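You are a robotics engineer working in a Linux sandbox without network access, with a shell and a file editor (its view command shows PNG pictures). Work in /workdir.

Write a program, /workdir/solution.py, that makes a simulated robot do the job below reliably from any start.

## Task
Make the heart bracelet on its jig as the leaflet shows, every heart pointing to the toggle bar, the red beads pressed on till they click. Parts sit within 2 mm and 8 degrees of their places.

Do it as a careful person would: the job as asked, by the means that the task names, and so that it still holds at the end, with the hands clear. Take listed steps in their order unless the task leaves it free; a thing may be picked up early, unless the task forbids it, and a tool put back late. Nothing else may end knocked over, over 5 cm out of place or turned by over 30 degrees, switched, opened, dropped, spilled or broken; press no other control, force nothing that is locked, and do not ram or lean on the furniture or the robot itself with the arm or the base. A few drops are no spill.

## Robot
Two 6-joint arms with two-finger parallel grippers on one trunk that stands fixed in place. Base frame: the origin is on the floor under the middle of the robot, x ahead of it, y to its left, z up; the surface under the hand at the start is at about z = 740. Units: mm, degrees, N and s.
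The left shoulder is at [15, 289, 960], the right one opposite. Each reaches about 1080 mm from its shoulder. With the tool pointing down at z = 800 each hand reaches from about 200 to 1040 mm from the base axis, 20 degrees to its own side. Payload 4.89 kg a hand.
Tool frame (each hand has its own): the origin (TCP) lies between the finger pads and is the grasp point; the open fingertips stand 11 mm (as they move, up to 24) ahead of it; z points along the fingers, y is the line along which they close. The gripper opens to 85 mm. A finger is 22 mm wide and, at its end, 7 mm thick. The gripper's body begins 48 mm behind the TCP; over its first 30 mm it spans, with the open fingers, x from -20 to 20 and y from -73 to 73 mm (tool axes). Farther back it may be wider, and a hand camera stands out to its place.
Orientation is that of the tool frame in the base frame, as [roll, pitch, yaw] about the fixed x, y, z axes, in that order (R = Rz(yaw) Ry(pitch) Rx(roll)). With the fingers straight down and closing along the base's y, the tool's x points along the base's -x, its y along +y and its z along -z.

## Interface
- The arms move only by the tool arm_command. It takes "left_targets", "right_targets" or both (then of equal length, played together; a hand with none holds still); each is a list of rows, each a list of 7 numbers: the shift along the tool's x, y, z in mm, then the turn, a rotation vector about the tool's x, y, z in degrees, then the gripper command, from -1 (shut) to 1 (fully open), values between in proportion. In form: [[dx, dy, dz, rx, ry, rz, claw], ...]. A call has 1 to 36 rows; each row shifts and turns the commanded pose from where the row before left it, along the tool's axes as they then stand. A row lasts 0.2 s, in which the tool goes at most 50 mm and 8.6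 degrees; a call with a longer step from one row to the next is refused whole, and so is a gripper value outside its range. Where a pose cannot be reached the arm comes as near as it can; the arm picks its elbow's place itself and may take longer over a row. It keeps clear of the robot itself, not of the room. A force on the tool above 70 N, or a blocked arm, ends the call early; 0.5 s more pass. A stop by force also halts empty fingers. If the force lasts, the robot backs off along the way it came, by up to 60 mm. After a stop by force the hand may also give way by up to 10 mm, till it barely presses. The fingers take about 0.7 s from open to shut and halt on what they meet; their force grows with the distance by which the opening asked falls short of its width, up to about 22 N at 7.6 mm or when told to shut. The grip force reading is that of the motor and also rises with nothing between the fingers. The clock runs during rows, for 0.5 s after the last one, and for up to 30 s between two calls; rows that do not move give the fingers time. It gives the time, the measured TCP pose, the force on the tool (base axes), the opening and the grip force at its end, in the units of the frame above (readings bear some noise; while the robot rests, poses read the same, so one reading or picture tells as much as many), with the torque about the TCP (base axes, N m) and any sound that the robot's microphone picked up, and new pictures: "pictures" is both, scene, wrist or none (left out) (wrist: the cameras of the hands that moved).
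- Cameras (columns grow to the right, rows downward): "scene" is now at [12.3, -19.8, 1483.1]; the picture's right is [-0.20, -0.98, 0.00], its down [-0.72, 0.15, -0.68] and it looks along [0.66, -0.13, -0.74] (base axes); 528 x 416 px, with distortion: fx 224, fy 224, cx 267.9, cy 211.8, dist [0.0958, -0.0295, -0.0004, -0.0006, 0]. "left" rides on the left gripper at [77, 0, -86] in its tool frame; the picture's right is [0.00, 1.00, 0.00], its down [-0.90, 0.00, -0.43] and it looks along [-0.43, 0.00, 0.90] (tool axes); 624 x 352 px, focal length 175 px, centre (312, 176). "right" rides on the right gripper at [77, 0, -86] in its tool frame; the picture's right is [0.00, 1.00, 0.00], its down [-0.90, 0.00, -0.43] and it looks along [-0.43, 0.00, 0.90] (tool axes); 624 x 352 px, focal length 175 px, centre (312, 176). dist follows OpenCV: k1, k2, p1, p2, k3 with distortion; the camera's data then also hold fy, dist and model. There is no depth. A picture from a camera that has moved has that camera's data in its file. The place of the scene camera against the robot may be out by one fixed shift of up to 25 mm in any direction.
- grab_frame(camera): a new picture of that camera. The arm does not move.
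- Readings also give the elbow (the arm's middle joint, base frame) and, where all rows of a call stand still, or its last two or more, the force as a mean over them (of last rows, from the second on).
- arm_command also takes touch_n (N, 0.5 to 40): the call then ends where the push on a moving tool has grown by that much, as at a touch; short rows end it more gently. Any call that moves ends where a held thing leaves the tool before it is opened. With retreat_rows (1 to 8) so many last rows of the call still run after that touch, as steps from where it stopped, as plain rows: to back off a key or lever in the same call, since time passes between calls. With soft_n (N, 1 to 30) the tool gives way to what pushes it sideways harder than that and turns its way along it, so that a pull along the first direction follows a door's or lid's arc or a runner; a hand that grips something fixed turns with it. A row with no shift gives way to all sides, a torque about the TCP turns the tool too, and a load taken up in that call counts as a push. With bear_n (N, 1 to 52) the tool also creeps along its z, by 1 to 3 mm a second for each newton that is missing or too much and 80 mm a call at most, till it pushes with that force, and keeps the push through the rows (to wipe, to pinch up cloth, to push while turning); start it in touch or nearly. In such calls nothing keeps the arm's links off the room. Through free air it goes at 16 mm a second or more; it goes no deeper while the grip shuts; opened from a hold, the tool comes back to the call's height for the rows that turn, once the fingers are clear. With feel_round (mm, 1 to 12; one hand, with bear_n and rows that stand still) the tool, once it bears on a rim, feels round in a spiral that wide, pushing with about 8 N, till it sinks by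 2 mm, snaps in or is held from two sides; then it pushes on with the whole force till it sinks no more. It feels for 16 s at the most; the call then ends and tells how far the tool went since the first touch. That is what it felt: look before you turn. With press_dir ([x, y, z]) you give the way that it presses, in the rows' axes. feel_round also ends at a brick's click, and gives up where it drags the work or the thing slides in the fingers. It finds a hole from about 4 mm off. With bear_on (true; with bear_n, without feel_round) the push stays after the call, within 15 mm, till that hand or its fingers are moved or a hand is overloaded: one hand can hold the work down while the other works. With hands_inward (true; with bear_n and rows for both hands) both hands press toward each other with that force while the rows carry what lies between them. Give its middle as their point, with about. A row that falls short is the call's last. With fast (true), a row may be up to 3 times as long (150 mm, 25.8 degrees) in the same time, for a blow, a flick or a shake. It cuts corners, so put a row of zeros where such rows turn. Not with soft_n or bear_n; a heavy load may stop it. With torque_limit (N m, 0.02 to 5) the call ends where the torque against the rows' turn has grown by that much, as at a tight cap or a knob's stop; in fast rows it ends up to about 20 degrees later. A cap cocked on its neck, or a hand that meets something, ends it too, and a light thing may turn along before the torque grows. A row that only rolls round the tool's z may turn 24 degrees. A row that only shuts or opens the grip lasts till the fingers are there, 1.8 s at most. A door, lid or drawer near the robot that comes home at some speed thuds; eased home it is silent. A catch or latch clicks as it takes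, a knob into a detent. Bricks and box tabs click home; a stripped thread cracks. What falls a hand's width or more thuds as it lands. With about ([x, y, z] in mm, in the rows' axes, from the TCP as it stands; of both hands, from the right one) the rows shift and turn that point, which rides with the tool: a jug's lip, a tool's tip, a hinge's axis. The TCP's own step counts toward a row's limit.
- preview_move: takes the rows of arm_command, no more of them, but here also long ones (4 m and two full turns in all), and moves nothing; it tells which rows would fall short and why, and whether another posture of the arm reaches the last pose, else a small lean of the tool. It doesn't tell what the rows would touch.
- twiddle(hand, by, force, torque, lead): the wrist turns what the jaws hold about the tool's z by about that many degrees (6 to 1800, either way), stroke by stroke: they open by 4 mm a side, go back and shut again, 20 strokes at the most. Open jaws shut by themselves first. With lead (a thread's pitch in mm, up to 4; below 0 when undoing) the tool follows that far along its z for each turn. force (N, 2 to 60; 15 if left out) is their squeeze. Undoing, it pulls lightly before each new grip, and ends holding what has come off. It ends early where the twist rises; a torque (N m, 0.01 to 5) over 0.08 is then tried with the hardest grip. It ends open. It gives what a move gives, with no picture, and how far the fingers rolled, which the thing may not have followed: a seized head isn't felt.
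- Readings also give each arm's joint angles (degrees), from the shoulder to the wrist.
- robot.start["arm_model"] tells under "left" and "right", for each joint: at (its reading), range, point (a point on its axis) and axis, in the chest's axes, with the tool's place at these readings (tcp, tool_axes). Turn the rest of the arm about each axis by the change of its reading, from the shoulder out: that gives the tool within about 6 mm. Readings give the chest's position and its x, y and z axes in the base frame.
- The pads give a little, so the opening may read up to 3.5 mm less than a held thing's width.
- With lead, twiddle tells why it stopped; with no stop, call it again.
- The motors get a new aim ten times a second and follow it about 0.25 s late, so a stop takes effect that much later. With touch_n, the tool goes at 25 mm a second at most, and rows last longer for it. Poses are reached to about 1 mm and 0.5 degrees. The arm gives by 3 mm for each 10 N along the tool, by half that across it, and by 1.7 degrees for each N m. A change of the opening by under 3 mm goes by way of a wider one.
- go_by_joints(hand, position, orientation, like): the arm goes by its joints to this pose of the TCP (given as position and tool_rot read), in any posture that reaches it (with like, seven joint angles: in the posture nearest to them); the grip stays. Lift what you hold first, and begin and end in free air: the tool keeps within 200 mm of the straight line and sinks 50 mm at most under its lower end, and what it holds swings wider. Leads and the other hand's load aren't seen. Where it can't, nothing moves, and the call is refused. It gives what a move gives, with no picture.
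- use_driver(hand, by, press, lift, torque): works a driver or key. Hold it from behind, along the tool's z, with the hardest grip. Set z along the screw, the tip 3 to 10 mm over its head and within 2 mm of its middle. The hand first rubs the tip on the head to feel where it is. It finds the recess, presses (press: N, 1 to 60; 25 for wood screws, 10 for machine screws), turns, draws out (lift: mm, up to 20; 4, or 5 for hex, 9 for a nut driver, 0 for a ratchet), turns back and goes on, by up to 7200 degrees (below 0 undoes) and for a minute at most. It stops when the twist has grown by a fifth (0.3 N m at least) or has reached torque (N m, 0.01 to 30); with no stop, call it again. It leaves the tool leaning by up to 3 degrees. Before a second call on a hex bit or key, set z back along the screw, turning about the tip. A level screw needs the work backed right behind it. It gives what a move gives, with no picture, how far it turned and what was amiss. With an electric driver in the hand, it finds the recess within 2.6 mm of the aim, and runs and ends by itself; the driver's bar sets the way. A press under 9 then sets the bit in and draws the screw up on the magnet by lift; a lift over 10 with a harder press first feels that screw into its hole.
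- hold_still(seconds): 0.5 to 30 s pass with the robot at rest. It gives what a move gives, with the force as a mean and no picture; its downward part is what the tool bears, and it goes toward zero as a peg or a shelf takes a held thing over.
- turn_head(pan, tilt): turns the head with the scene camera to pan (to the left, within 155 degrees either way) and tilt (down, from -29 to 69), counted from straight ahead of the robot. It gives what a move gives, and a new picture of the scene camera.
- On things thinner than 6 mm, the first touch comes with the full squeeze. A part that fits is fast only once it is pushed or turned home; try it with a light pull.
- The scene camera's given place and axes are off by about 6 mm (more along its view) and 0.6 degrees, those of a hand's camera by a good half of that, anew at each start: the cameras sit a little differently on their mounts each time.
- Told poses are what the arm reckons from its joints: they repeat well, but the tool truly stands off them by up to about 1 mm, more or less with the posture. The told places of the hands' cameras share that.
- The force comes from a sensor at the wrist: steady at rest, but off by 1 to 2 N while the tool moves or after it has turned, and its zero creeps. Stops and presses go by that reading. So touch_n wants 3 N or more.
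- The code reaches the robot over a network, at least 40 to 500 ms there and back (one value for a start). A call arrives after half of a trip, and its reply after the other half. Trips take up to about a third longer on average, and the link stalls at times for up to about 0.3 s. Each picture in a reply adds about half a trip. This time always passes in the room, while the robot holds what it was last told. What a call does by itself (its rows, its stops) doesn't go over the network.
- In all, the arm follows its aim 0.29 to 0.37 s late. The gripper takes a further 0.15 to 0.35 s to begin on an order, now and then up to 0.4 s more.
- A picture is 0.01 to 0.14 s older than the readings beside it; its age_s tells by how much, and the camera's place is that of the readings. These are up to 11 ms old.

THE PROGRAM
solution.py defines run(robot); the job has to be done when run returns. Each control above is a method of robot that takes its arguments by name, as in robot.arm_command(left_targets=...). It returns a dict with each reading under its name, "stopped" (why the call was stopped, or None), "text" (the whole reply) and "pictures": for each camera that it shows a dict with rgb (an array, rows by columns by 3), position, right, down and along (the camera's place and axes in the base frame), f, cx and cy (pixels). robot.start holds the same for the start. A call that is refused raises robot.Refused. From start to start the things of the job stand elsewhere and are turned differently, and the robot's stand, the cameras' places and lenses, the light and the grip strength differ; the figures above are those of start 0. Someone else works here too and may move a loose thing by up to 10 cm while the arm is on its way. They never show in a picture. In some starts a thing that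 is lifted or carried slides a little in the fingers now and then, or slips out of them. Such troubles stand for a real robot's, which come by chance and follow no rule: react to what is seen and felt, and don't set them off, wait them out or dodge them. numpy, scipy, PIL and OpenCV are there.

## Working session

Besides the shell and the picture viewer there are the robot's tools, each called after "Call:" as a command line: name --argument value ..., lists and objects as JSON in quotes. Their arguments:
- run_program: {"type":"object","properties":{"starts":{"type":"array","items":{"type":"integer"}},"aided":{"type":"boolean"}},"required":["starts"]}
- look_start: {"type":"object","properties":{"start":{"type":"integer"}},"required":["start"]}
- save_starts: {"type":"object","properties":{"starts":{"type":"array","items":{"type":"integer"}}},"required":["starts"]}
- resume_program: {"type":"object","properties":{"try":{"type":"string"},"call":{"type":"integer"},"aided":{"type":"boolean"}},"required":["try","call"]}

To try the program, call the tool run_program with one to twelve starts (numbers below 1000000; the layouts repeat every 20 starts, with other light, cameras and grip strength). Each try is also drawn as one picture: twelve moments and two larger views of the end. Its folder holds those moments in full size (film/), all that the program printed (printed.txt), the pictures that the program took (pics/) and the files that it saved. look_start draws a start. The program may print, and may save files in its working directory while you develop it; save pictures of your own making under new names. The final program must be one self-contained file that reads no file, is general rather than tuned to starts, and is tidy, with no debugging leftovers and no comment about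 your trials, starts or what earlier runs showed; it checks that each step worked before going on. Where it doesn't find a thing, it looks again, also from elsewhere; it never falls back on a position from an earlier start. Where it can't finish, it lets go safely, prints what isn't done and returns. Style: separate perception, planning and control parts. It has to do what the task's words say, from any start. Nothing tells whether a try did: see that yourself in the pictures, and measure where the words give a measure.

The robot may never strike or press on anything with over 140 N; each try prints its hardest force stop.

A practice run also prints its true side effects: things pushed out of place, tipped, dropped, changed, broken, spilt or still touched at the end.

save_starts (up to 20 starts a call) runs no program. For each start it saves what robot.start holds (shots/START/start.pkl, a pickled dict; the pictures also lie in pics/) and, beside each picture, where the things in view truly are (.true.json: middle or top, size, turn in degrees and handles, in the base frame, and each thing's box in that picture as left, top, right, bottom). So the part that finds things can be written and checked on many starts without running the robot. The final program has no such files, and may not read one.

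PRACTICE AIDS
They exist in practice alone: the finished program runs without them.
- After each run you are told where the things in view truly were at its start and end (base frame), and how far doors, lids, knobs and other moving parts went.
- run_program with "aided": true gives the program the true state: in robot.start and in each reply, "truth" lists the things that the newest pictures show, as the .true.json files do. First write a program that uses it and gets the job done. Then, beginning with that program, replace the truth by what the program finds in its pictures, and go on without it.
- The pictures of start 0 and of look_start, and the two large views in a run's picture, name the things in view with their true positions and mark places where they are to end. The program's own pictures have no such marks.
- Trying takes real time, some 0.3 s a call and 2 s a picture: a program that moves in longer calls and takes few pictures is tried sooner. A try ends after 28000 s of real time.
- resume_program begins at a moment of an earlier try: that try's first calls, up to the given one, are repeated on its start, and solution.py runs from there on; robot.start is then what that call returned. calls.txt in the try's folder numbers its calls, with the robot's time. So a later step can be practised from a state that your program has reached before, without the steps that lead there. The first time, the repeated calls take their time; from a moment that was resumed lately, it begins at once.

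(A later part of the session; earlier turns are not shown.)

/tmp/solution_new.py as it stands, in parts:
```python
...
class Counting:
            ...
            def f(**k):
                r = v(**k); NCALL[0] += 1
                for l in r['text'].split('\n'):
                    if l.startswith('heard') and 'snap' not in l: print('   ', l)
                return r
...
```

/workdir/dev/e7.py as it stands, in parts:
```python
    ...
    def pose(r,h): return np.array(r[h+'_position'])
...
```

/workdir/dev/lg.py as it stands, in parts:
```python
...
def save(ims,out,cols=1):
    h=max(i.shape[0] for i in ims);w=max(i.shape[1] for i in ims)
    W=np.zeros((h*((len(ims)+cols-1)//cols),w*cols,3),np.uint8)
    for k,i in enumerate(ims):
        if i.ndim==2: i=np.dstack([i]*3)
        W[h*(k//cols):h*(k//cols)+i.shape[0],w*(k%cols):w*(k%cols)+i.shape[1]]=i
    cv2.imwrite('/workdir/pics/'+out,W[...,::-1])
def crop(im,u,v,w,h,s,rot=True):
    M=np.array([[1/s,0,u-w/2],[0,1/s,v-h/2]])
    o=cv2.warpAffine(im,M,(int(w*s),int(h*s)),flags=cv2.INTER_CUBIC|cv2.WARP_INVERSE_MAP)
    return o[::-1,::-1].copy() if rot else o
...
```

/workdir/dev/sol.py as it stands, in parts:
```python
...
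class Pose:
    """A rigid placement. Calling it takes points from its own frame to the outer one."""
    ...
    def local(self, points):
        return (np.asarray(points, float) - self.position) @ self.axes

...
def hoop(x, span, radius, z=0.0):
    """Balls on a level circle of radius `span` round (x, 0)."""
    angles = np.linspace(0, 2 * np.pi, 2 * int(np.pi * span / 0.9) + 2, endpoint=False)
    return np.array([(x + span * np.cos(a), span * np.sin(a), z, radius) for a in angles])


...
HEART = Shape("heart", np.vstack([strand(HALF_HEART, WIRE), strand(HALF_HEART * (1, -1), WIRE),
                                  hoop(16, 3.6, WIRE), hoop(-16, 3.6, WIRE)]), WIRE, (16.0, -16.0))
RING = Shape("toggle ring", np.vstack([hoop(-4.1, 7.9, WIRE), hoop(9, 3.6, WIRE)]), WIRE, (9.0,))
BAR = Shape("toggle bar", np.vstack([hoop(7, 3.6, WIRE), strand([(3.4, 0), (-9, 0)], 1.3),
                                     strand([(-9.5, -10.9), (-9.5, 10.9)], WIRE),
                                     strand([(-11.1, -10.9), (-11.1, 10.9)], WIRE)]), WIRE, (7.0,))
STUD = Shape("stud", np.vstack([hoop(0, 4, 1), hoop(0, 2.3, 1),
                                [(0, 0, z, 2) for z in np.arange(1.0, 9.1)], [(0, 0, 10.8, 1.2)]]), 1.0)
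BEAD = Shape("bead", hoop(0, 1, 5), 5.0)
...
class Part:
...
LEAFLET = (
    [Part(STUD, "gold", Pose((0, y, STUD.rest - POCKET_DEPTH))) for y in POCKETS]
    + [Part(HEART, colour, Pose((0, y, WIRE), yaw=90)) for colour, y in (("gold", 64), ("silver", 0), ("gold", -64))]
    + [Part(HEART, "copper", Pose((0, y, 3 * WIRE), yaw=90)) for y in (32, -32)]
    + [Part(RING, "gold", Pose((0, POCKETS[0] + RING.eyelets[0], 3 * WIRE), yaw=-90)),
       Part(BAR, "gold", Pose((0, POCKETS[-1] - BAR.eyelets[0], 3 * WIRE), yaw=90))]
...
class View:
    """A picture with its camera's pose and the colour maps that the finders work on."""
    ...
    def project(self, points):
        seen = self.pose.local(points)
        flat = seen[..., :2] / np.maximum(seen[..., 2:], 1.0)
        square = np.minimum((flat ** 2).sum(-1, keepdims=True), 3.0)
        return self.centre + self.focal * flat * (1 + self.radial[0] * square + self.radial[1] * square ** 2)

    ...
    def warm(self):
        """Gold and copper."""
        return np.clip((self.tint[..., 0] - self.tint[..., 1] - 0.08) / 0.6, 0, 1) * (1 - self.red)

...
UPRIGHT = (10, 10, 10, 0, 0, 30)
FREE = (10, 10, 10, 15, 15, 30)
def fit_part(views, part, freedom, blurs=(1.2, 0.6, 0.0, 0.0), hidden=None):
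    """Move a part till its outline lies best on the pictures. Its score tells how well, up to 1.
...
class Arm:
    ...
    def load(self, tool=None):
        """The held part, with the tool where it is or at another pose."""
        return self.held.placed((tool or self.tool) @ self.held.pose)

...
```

```bash
cd /workdir; cat > dev/dl.py <<'E'
import sys,pickle,time; sys.path.insert(0,'/workdir/dev')
from sol import *
import lg
np.set_printoptions(precision=2, suppress=True, linewidth=200)
_c={}
def logof(run):
    if run not in _c: _c[run]=pickle.load(open(f'/workdir/runs/{run}/log.pkl','rb'))
    return _c[run]
def view(run,i):
    e=logof(run)[i];p=dict(e['picture']);p['rgb']=cv2.imdecode(p['rgb'],1)
    v=View(p,Pose(*e['pose']));v.tool=Pose(*e['tool']);v.jig=Pose(*e['jig']);v.opening=e['opening'];v.truth=e['truth'];v.seated=[LEAFLET[k] for k in e['seated']];v.side=e['side']
    return v
def zoom(v,pt,w=40,s=8,part=None,img=None):
    u=v.project(np.array(pt,float))
    im=v.rgb if img is None else np.dstack([(np.clip(img,0,1)*255).astype(np.uint8)]*3)
    o=lg.crop(im,u[0],u[1],w,w,s,rot=False)
    if part is not None:
        b=part.balls;c=(v.project(b[:,:3])-u+w/2)*s;r=b[:,3]*v.focal[0]/v.pose.local(b[:,:3])[:,2]*s
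        m=np.zeros(o.shape[:2],np.uint8)
        for cc,rr in zip(c,r): cv2.circle(m,(int(cc[0]*16),int(cc[1]*16)),int(rr*16),255,-1,cv2.LINE_8,4)
        cv2.drawContours(o,cv2.findContours(m,cv2.RETR_LIST,cv2.CHAIN_APPROX_NONE)[0],-1,(0,255,0),1)
    return o
E
cat > dev/t10.py <<'E'
from dl import *
ims=[]
for run,items in [('012_start0',[(17,(-55,-160,-19)),(39,(-55.1,-340.1,-19)),(40,(-100,-15.7,16.3)),(41,(.9,-16,4.9)),(42,(0,-16,-1)),(43,(0,-16,-1))]),('012_start3',[(17,(-55,-160,-19)),(39,(-54.9,-267.9,-19)),(40,(-100.6,-16.5,16.8)),(41,(1.5,-17,5.6)),(42,(0,-16,-1)),(43,(0,-16,-1))])]:
    row=[];row2=[]
    for i,p in items:
        v=view(run,i);P=Part(STUD,'gold',Pose(p))
        row.append(zoom(v,np.add(p,(0,0,3)),32,8,P));row2.append(zoom(v,np.add(p,(0,0,3)),32,8,P,v.warm))
    ims+=row+row2
lg.save(ims,'a.png',6)
E
python dev/t10.py
```

```text
(no output)
```

View /workdir/pics/a.png

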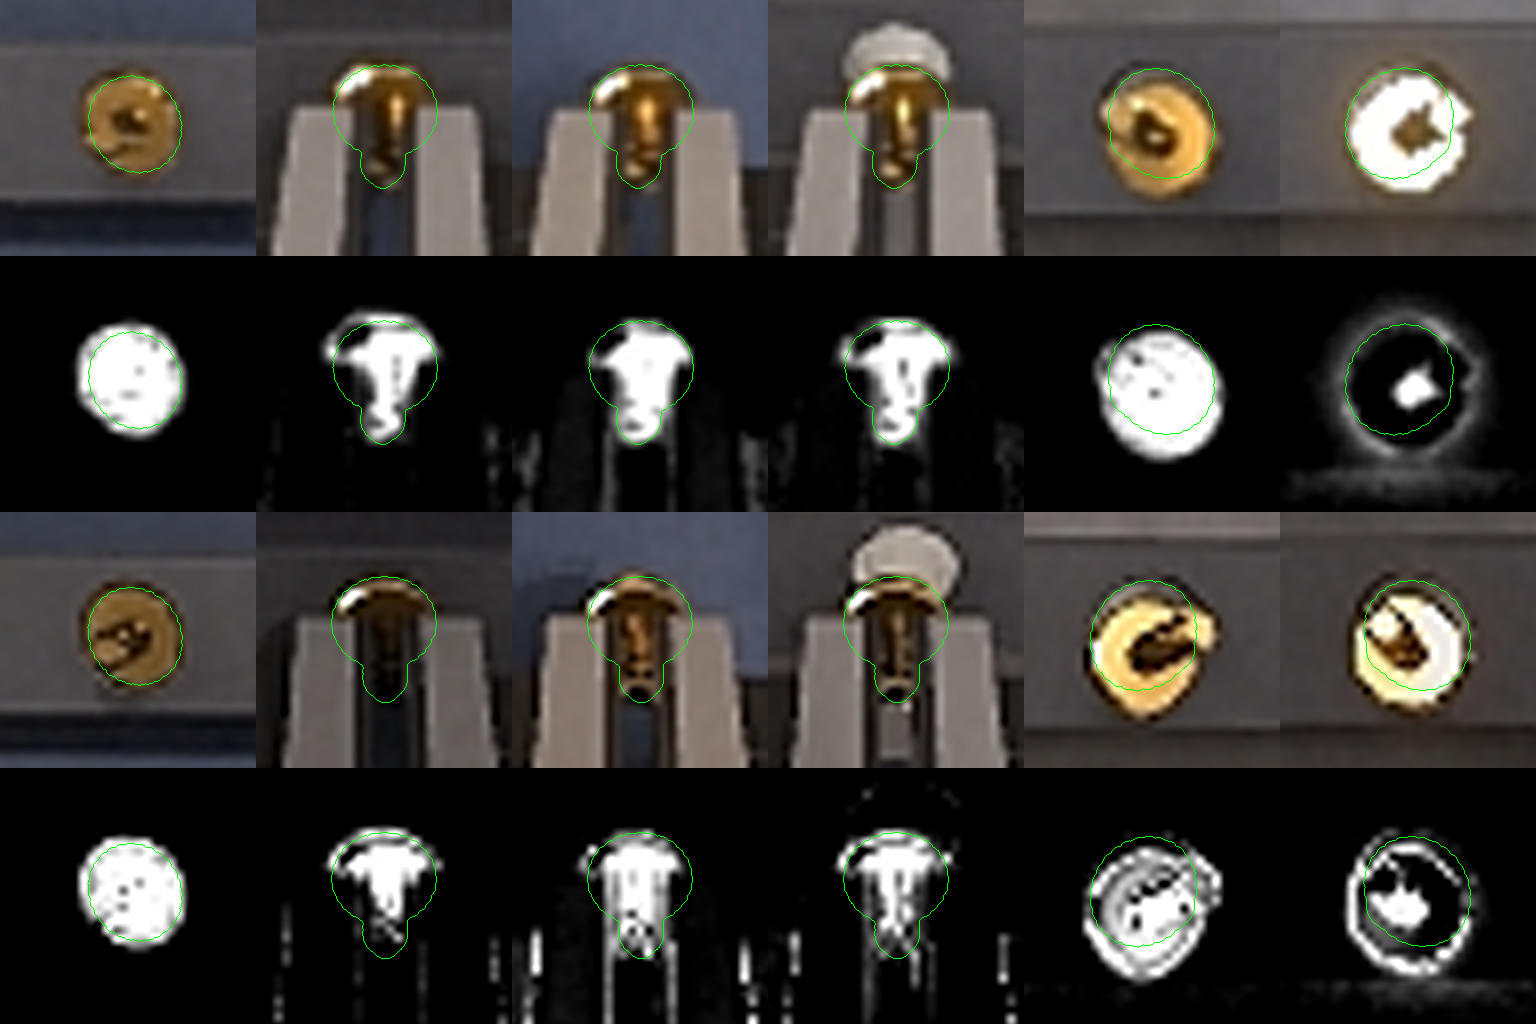

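```bash
cd /workdir; sed -n 50,56p runs/012_start0/calls.txt | cut -c1-200; cat > solution.py <<'E'
import numpy as np
from scipy.spatial.transform import Rotation as Rot
np.set_printoptions(precision=2, suppress=True, linewidth=200)
def run(robot):
    r=robot.start
    P=lambda r:np.array(r['right_position'])
    def row(d,g=-1): return [-d[0],d[1],-d[2],0,0,0,g]
    def show(tag,r):
        t=[t for t in r.get('truth',[]) if 'stud' in t['name']]
        t=min(t,key=lambda t:np.linalg.norm(np.array(t['centre'])-P(r))) if t else None
        print(tag,'t',r['time'],P(r)-H,r['right_tool_rot'],r['right_force'],t and (t['centre'],t['tilt']),[l for l in r['text'].split('\n') if not l.startswith(('time','left','right','chest','head'))])
    H=P(r);print(H)
    r=robot.arm_command(right_targets=[row((0,0,0))],pictures='wrist');show('start',r)
    for off,bear,w in [((1.2,0),4,3),((-2.5,0),4,3),((0,1.8),4,3),((1.5,-1.5),8,3),((-0.8,0),4,3),((2.5,0),4,4),((-0.8,-1.2),2,2)]:
        d=H+[*off,0]-P(r)
        r=robot.arm_command(right_targets=[row((0,0,d[2]+4)),row((d[0]+3,d[1]+3,0)),row((-3,-3,-4)),row((0,0,0))],pictures='wrist');show(f'hover {off} {bear} {w}',r)
        r=robot.arm_command(right_targets=[row((0,0,-2))]*5,touch_n=3);show('  touch',r)
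        r=robot.arm_command(right_targets=[row((0,0,0))]*3,bear_n=bear,feel_round=w,pictures='wrist');show('  feel',r)
E
```

```text
50 104.5 s arm_command
51 105.7 s arm_command
52 106.8 s arm_command
53 107.7 s arm_command
54 109.3 s arm_command
55 111.5 s arm_command
56 112.8 s arm_command
```

Call:
resume_program --try "012_start0" --call 53 --aided true

```text
start 0: the program ran to its end; ended at 189 s after 22 calls; force stops 0; side effects: hb stud0 is still touched; picture: runs/013_start0/film.png
truly, at the start (base frame, mm): gold heart link middle [815.0, 155.0, 762.0], turned -180.0 degrees; copper heart link middle [815.0, 95.0, 762.0], turned -180.0 degrees; silver heart link middle [815.0, 35.0, 762.0], turned -180.0 degrees; copper heart link middle [735.0, 125.0, 762.0], turned -180.0 degrees; gold heart link middle [735.0, 65.0, 762.0], turned -180.0 degrees; toggle bar middle [737.0, 5.0, 762.0], turned -180.0 degrees; toggle ring middle [735.0, 185.0, 762.0], turned 180.0 degrees; bracelet jig middle [790.0, -130.0, 765.0], turned -90.0 degrees; work board middle [800.0, -130.0, 750.0], turned -90.0 degrees
truly, at the end (base frame, mm): link stud middle [790.0, -50.0, 783.0], turned -67.0 degrees; gold heart link middle [815.0, 155.0, 762.0], turned 180.0 degrees; copper heart link middle [815.0, 95.0, 762.0], turned 180.0 degrees; silver heart link middle [815.0, 35.0, 762.0], turned 180.0 degrees; copper heart link middle [735.0, 125.0, 762.0], turned 180.0 degrees; gold heart link middle [735.0, 65.0, 762.0], turned -180.0 degrees; toggle bar middle [737.0, 5.0, 762.0], turned -180.0 degrees; toggle ring middle [735.0, 185.0, 762.0], turned 180.0 degrees; cap bead middle [815.0, -290.0, 766.0], turned -90.0 degrees;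 bracelet jig middle [790.0, -130.0, 765.0], turned -90.0 degrees; work board middle [800.0, -130.0, 750.0], turned -90.0 degrees; leaflet middle [1069.0, -118.0, 873.0], turned -90.0 degrees
, 1.2] ([793.0, -51.0, 786.0], 2) ["stopped in row 5 (right hand): the force on the tool changed by as much as was asked; the commanded pose now lies on the row's line, as far along as the tool got"]
  feel t 154.9 [-1.5 -0.9 -7.2] [179.9, -0.6, -179.2] [0.5, 0.8, 1.2] ([790.0, -50.0, 783.0], 2) ['the right tool went since the first touch: [-3.7, 0.4, -2.7]', 'stopped in row 3 (right hand): it sank and bears again, or is held from two sides; the commanded pose is now the measured one']
hover (-0.8, 0) 4 3 t 156.5 [-0.6 -0.4 -0.2] [179.9, -0.6, -179.2] [-0.1, -0.5, 0.1] ([790.0, -50.0, 790.0], 2) []
  touch t 158.4 [-0.9 -0.7 -7.3] [179.9, -0.6, -179.2] [-0.4, 0.1, 0.8] ([790.0, -50.0, 783.0], 2) ["stopped in row 5 (right hand): the force on the tool changed by as much as was asked; the commanded pose now lies on the row's line, as far along as the tool got"]
  feel t 163.8 [-1.8 -0.9 -7.3] [179.5, -0.4, -178.5] [0.3, 0.8, 0.4] ([790.0, -50.0, 783.0], 2) ['the right tool went since the first touch: [-0.6, -0.4, 0.0]', 'stopped in row 3 (right hand): it sank and bears again, or is held from two sides; the commanded pose is now the measured one']
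hover (2.5, 0) 4 4 t 165.4 [3.  0.2 0. ] [179.6, -0.4, -178.5] [-0.2, -0.1, 0.0] ([794.0, -49.0, 791.0], 2) []
  touch t 167.1 [ 2.9  0.3 -5.2] [179.6, -0.4, -178.5] [-0.3, -0.3, 0.5] ([794.0, -49.0, 785.0], 2) ["stopped in row 5 (right hand): the force on the tool changed by as much as was asked; the commanded pose now lies on the row's line, as far along as the tool got"]
  feel t 178.4 [-2.  -1.  -7.3] [179.1, 0.2, -177.5] [0.4, 0.6, 0.3] ([790.0, -50.0, 783.0], 3) ['the right tool went since the first touch: [-4.7, -1.3, -2.2]', 'stopped in row 3 (right hand): it sank and bears again, or is held from two sides; the commanded pose is now the measured one']
hover (-0.8, -1.2) 2 2 t 180.0 [-0.6 -1.3 -0.2] [179.1, 0.2, -177.4] [0.2, -0.2, 0.1] ([791.0, -51.0, 791.0], 3) []
  touch t 181.6 [-0.6 -1.3 -5.5] [179.1, 0.2, -177.4] [-0.1, 0.2, 0.5] ([791.0, -51.0, 785.0], 3) ["stopped in row 5 (right hand): the force on the tool changed by as much as was asked; the commanded pose now lies on the row's line, as far along as the tool got"]
  feel t 188.8 [-1.5 -1.1 -7.2] [178.8, 0.2, -176.9] [0.3, 1.3, 0.5] ([790.0, -51.0, 783.0], 3) ['the right tool went since the first touch: [-0.9, 0.1, -1.9]', 'stopped in row 3 (right hand): it sank and bears again, or is held from two sides; the commanded pose is now the measured one']
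```

```bash
cd /workdir; cut -c1-260 runs/013_start0/printed.txt | head -14
```

```text
[796.5 -49.3 812.4]
start t 108.7 [0. 0. 0.] [-180.0, 0.1, -179.9] [0.2, -0.2, -0.4] ([791.0, -50.0, 789.0], 1) []
hover (1.2, 0) 4 3 t 110.3 [ 1.2 -0.4  0.5] [-180.0, 0.1, -179.9] [-0.5, 0.1, -0.2] ([792.0, -50.0, 789.0], 1) []
  touch t 111.9 [ 1.4 -0.5 -3.4] [-180.0, 0.1, -179.9] [-0.1, 0.0, 0.4] ([792.0, -50.0, 786.0], 0) ["stopped in row 4 (right hand): the force on the tool changed by as much as was asked; the commanded pose now lies on the row's line, as far along as the tool g
  feel t 119.9 [-0.2  0.5 -6.1] [-179.2, -0.4, -179.8] [-0.1, -1.2, -0.2] ([791.0, -49.0, 783.0], 3) ['the right tool went since the first touch: [-1.6, 0.8, -2.6]', 'stopped in row 3 (right hand): it sank and bears again, or is held from two sides; the comman
hover (-2.5, 0) 4 3 t 121.5 [-2.5  0.1  0.6] [-179.3, -0.4, -179.9] [0.2, 0.0, -0.5] ([788.0, -50.0, 790.0], 2) []
  touch t 123.2 [-2.8  0.1 -4. ] [-179.2, -0.4, -179.9] [-0.2, -0.3, 0.6] ([788.0, -50.0, 785.0], 2) ["stopped in row 5 (right hand): the force on the tool changed by as much as was asked; the commanded pose now lies on the row's line, as far along as the tool
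  feel t 130.6 [-0.7  0.7 -6.2] [-179.1, -0.3, 179.5] [-0.4, -1.0, 0.3] ([790.0, -49.0, 783.0], 2) ['the right tool went since the first touch: [2.0, 0.7, -2.3]', 'stopped in row 3 (right hand): it sank and bears again, or is held from two sides; the commanded
hover (0, 1.8) 4 3 t 132.2 [ 0.2  1.9 -0.4] [-179.1, -0.3, 179.5] [0.2, -0.1, 0.0] ([791.0, -48.0, 789.0], 2) []
  touch t 133.8 [ 0.3  1.7 -4.2] [-179.1, -0.3, 179.5] [0.1, 0.0, 0.7] ([791.0, -48.0, 786.0], 1) ["stopped in row 5 (right hand): the force on the tool changed by as much as was asked; the commanded pose now lies on the row's line, as far along as the tool go
  feel t 142.0 [-0.6  0.8 -6.9] [-178.8, -0.5, 179.5] [0.0, -1.4, 0.5] ([790.0, -49.0, 783.0], 3) ['the right tool went since the first touch: [-0.8, -1.2, -2.6]', 'stopped in row 3 (right hand): it sank and bears again, or is held from two sides; the commande
hover (1.5, -1.5) 8 3 t 143.6 [ 2.  -1.1  0.6] [-178.9, -0.6, 179.5] [0.2, 0.4, -0.3] ([793.0, -51.0, 791.0], 2) []
  touch t 145.2 [ 2.1 -1.3 -4.3] [-178.9, -0.6, 179.5] [0.0, -0.4, 1.2] ([793.0, -51.0, 786.0], 2) ["stopped in row 5 (right hand): the force on the tool changed by as much as was asked; the commanded pose now lies on the row's line, as far along as the tool g
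  feel t 154.9 [-1.5 -0.9 -7.2] [179.9, -0.6, -179.2] [0.5, 0.8, 1.2] ([790.0, -50.0, 783.0], 2) ['the right tool went since the first touch: [-3.7, 0.4, -2.7]', 'stopped in row 3 (right hand): it sank and bears again, or is held from two sides; the commanded 
```

```bash
cd /workdir; grep -v 'examine\|spot\|find_plate\|jig_error' runs/012_start0/printed.txt | cut -c1-330 | sed -n 26,50p; sed -n 17,24p runs/012_start0/calls.txt; grep -v 'examine\|spot\|find_plate\|jig_error' runs/012_start3/printed.txt | cut -c1-330 | tail -22
```

```text
t=207 c=121 r v39   held drift 1.04 d=[-0.96 -0.41] dyaw -15.4 s0.84 at [ -55.2 -339.9  -19. ] o=4.1 truth [ -55.1 -340.2  -14.7] yaw -90.0 tilt 1
t=214 c=124 r v40   held drift 0.73 d=[0.72 0.13] dyaw 2.5 s0.90 at [-100.7  -15.7   16.3] o=4.1 truth [-99.9 -15.2  20.8] yaw -90.0 tilt 1
t=227 c=135 r v41   held drift 0.40 d=[0.37 0.16] dyaw 3.8 s0.86 at [  0.2 -16.    4.9] o=4.1 truth [  1.1 -15.2   8.8] yaw -90.0 tilt 0
t=229 c=136 r v41   lower to 25.5 left 4.79 stop=True xy [  0.36 -15.99   1.77] F [0.4, 0.1, 0.4] click False
Trying again: the gold stud does not sit right
t=340 c=184 r v83 plan_direct right [ -49.27 -268.29    9.19] [-0.  0.] w4.0 o13.0 bite 3.7 floor False cpu 0.0
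t=350 c=191 r v83   lower to 9.2 left -0.29 stop=False xy [ -49.06 -268.42    8.91] F [0.0, -0.1, 0.1] click False
t=353 c=193 r v84   held drift 0.74 d=[-0.62 -0.41] dyaw -2.9 s0.86 at [ -55.3 -268.4  -19. ] o=4.1 truth [ -55.1 -268.2  -14.6] yaw -90.0 tilt 1
t=359 c=196 r v85   held drift 0.45 d=[0.39 0.21] dyaw 4.5 s0.89 at [-102.4  -16.5   16. ] o=4.1 truth [-101.9  -16.2   20.8] yaw -90.0 tilt 1
t=363 c=199 r v86   held drift 3.78 d=[-3.66  0.93] dyaw 10.6 s0.74 at [  0.  -16.    7.2] o=4.1 truth [ -4.9 -16.2   4.8] yaw -98.0 tilt 47
t=372 c=202 r v86   lower to -6.2 left 7.39 stop=True xy [-95.36   0.2  -27.61] F [0.4, -0.2, 1.0] click False
t=375 c=204 r v86 PUT DOWN [gold stud -95.4,0.2,-29.0 yaw -9.2 tilt 0 s0.86]
t=378 c=206 r v88 plan_direct right [-92.8    0.45  -2.46] [-0.  0.] w4.0 o13.0 bite 3.7 floor False cpu 0.0
t=384 c=209 r v88   lower to -2.5 left -0.55 stop=False xy [-92.83   0.31  -3.01] F [-0.2, -0.1, 0.1] click False
t=386 c=211 r v89   held drift 1.01 d=[ 0.99 -0.21] dyaw 4.8 s0.79 at [-98.8   0.3 -30.7] o=4.1 truth [-98.9  -0.2 -23.2] yaw -103.0 tilt 1
t=390 c=214 r v90   held drift 0.02 d=[ 0.   -0.02] dyaw -2.1 s0.91 at [-100.1  -16.2   17.2] o=4.1 truth [-100.9  -16.2   23.8] yaw -103.0 tilt 0
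Trying again: the arm fell short
Trying again: the arm fell short
t=404 c=220 r v90   lower to -7.4 left 3.75 stop=True xy [-95.11   0.5  -31.25] F [0.3, 0.2, 0.7] click False
t=408 c=222 r v90 PUT DOWN [gold stud -95.1,0.5,-29.0 yaw -7.8 tilt 0 s0.79]
t=422 c=232 r v100 plan_direct right [-90.27   0.49  -0.81] [-0.  0.] w4.0 o13.0 bite 3.7 floor False cpu 0.0
t=427 c=235 r v100   lower to -0.8 left -0.70 stop=False xy [-90.53   0.21  -1.51] F [0.1, 0.1, 0.0] click False
t=430 c=237 r v101   held drift 0.46 d=[ 0.2  -0.42] dyaw -2.2 s0.89 at [-96.3   0.2 -29. ] o=4.1 truth [-95.9  -0.2 -23.2] yaw -103.0 tilt 1
t=434 c=240 r v102   held drift 0.18 d=[0.05 0.17] dyaw 4.5 s0.91 at [-100.6  -15.7   17.4] o=4.1 truth [-100.9  -15.2   22.8] yaw -103.0 tilt 1
Trying again: the arm fell short
17 35.8 s arm_command
18 38.0 s arm_command
19 43.9 s arm_command
20 45.9 s arm_command
21 49.8 s arm_command
22 51.6 s arm_command
23 52.8 s arm_command
24 54.1 s arm_command
t=452 c=250 l v127   held drift 0.62 d=[0.51 0.35] dyaw -2.1 s0.74 at [ -0.7 -16.4   1. ] o=4.1 truth [ -0.  -16.2   4.6] yaw -92.0 tilt 19
t=457 c=253 l v128   held drift 0.23 d=[-0.2 -0.1] dyaw 1.0 s0.73 at [-99.6 -16.9  16.8] o=4.1 truth [-99.  -17.3  20.6] yaw -92.0 tilt 19
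t=469 c=263 l v129   held drift 0.19 d=[-0.02 -0.19] dyaw 1.9 s0.78 at [  0.1 -16.1   5.1] o=4.1 truth [ -0.  -16.2   8.6] yaw -93.0 tilt 19
t=470 c=264 l v129   lower to 25.1 left 4.09 stop=True xy [ -0.03 -15.94   1.1 ] F [-0.2, -0.3, 0.6] click False
Trying again: the gold stud does not sit right
t=491 c=278 l v141 plan_direct left [  5.5  -16.34  29.19] [-0.  0.] w4.0 o13.0 bite 3.7 floor False cpu 0.0
t=499 c=283 l v141   lower to 29.2 left -0.39 stop=False xy [  5.6  -16.59  28.8 ] F [-0.2, 0.0, 0.4] click False
t=501 c=285 l v142   held drift 0.52 d=[0.46 0.25] dyaw 2.7 s0.70 at [ -0.5 -16.5   1. ] o=4.1 truth [ -0.  -16.2   4.6] yaw -93.0 tilt 19
t=506 c=288 l v143   held drift 0.14 d=[-0.13  0.05] dyaw 0.0 s0.74 at [-100.4  -16.4   17.3] o=4.1 truth [-100.   -17.3   20.6] yaw -94.0 tilt 19
t=511 c=292 l v144   held drift 0.05 d=[0.03 0.05] dyaw 0.9 s0.74 at [  0.2 -16.1   4.7] o=4.1 truth [  1.  -16.2   8.6] yaw -94.0 tilt 19
t=513 c=293 l v144   lower to 24.8 left 4.00 stop=True xy [  0.26 -15.94   1.  ] F [0.0, -0.1, 0.7] click False
Trying again: the gold stud does not sit right
t=535 c=307 l v156 plan_direct left [  5.68 -16.15  29.19] [-0.  0.] w4.0 o13.0 bite 3.7 floor False cpu 0.0
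t=544 c=313 l v156   lower to 29.2 left 0.31 stop=False xy [  6.   -16.19  29.5 ] F [0.0, -0.1, 0.3] click False
t=547 c=315 l v157   held drift 1.07 d=[ 1.05 -0.21] dyaw -3.0 s0.79 at [ -0.3 -16.1   1. ] o=4.1 truth [ -0.  -16.2   4.6] yaw -94.0 tilt 17
t=551 c=318 l v158   held drift 0.87 d=[-0.83  0.25] dyaw 1.3 s0.78 at [-100.2  -16.6   16.6] o=4.1 truth [-101.   -16.3   20.6] yaw -94.0 tilt 17
t=560 c=325 l v159   held drift 0.11 d=[-0.1   0.04] dyaw 2.4 s0.83 at [  0.  -16.    5.1] o=4.1 truth [ -0.  -16.2   8.6] yaw -94.0 tilt 17
t=562 c=326 l v159   lower to 25.5 left 4.10 stop=True xy [ -0.08 -16.01   1.1 ] F [0.0, -0.1, 1.1] click False
Trying again: the gold stud does not sit right
Stopped: the gold stud could not be seated. Not on the jig: gold stud, gold stud, gold stud, gold heart, silver heart, gold heart, copper heart, copper heart, gold toggle ring, gold toggle bar, red bead, red bead, red bead, red bead, red bead, red bead.
..........................................................................................................................................................................................................................................................................................................................................
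t=583 c=339 l v169 END cpu 29 seated 3
```

```bash
cd /workdir; cat >> dev/dl.py <<'E'
import re
def exams(run):
    out=[]
    for l in open(f'/workdir/runs/{run}/printed.txt'):
        m=re.search(r'v(\d+) examine \[(\w*) ([a-z ]+) ([-\d.]+),([-\d.]+),([-\d.]+) yaw ([-\d.]+) tilt (\d+).*?-> \[.*? ([-\d.]+),([-\d.]+),([-\d.]+) yaw ([-\d.]+) tilt (\d+) s([-\d.]+)\](?: truth \[(.*?)\] yaw ([-\d.]+) tilt (\d+))?',l)
        if m:
            sh={s.name:s for s in (HEART,RING,BAR,STUD,BEAD)}[m[3]]
            g=Part(sh,m[2],Pose([float(m[k]) for k in (4,5,6)],yaw=float(m[7])))
            r=Part(sh,m[2],Pose([float(m[k]) for k in (9,10,11)],yaw=float(m[12])),float(m[14]))
            t=(np.array(m[15].split(),float),float(m[16]),int(m[17])) if m[15] else None
            out.append((int(m[1]),g,r,t))
    return out
E
cat > dev/t11.py <<'E'
from dl import *
import sol
from functools import cached_property
E_=[(run,)+e for run in ('012_start0','012_start3') for e in exams(run) if e[1].shape is STUD and e[3] and e[3][2]<3]
print(len(E_))
V={(run,i):view(run,i) for run,j,*_ in E_ for i in (j-1,j)}
for v in V.values(): v.w0=v.warm.copy()
b0=STUD.balls.copy()
shaft=[(0, 0, z, 2) for z in np.arange(1.0, 9.1)]+[(0, 0, 10.8, 1.2)]
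cyl=lambda R:np.vstack([hoop(0,R-.5,.5,.5),hoop(0,R-.5,.5,-.5),hoop(0,3.6,1),hoop(0,2.3,1),shaft])
for name,balls,gl,shine in [('old',b0,0,.5),('gleam',b0,1,.5),('gleam s0',b0,1,0),('cyl5',cyl(5),1,0),('cyl5.3',cyl(5.3),1,0),('big',np.vstack([hoop(0,4.4,1),hoop(0,2.5,1),shaft]),1,0),('big.5',np.vstack([hoop(0,4.4,1),hoop(0,2.5,1),shaft]),1,.5)]:
    object.__setattr__(STUD,'balls',balls);sol.SHINE=shine
    for v in V.values(): v.__dict__['warm']=np.maximum(v.w0,gl*np.clip((v.rgb[...,0].astype(np.float32)-225)/25,0,1))
    D=[];T=[]
    for run,j,g,r,t in E_:
        vs=[V[run,j-1],V[run,j]];z=min([-1,-19,-29,-15],key=lambda z:abs(z+4.7-t[0][2]))
        a=fit_part(vs,fit_part(vs,g,UPRIGHT,blurs=(2,1.2)),UPRIGHT);f=fit_part(vs,a,FREE)
        D.append([*(a.pose.position-(*t[0][:2],z)),a.score,f.pose.tilt])
    D=np.array(D);print(name,'mean',D.mean(0),'sd',D.std(0),'max',np.abs(D).max(0),'minscore %.2f'%D[:,3].min())
E
python dev/t11.py
```

```text
57
old mean [-0.17  0.17  0.08  0.87  3.41] sd [0.23 0.25 0.51 0.02 1.27] max [0.67 0.78 1.68 0.9  6.63] minscore 0.83
gleam mean [-0.17  0.12 -0.1   0.89  3.52] sd [0.24 0.25 0.49 0.02 1.6 ] max [0.7  0.77 1.73 0.91 8.3 ] minscore 0.85
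gleam s0 mean [-0.17  0.12  0.41  0.89  3.61] sd [0.24 0.24 0.49 0.02 1.65] max [0.7  0.77 1.4  0.91 8.34] minscore 0.85
cyl5 mean [-0.19  0.12  0.47  0.9   3.02] sd [0.24 0.25 0.46 0.02 1.18] max [0.66 0.79 1.48 0.92 7.71] minscore 0.87
cyl5.3 mean [-0.16  0.11  0.31  0.91  2.42] sd [0.25 0.26 0.63 0.01 1.62] max [0.65 0.77 2.25 0.92 7.56] minscore 0.87
big mean [-0.15  0.11  0.37  0.89  2.74] sd [0.23 0.25 0.57 0.02 2.08] max [0.72 0.87 1.74 0.91 9.04] minscore 0.83
big.5 mean [-0.16  0.11 -0.12  0.89  2.76] sd [0.23 0.25 0.57 0.02 2.17] max [0.72 0.85 2.24 0.91 8.93] minscore 0.83
```

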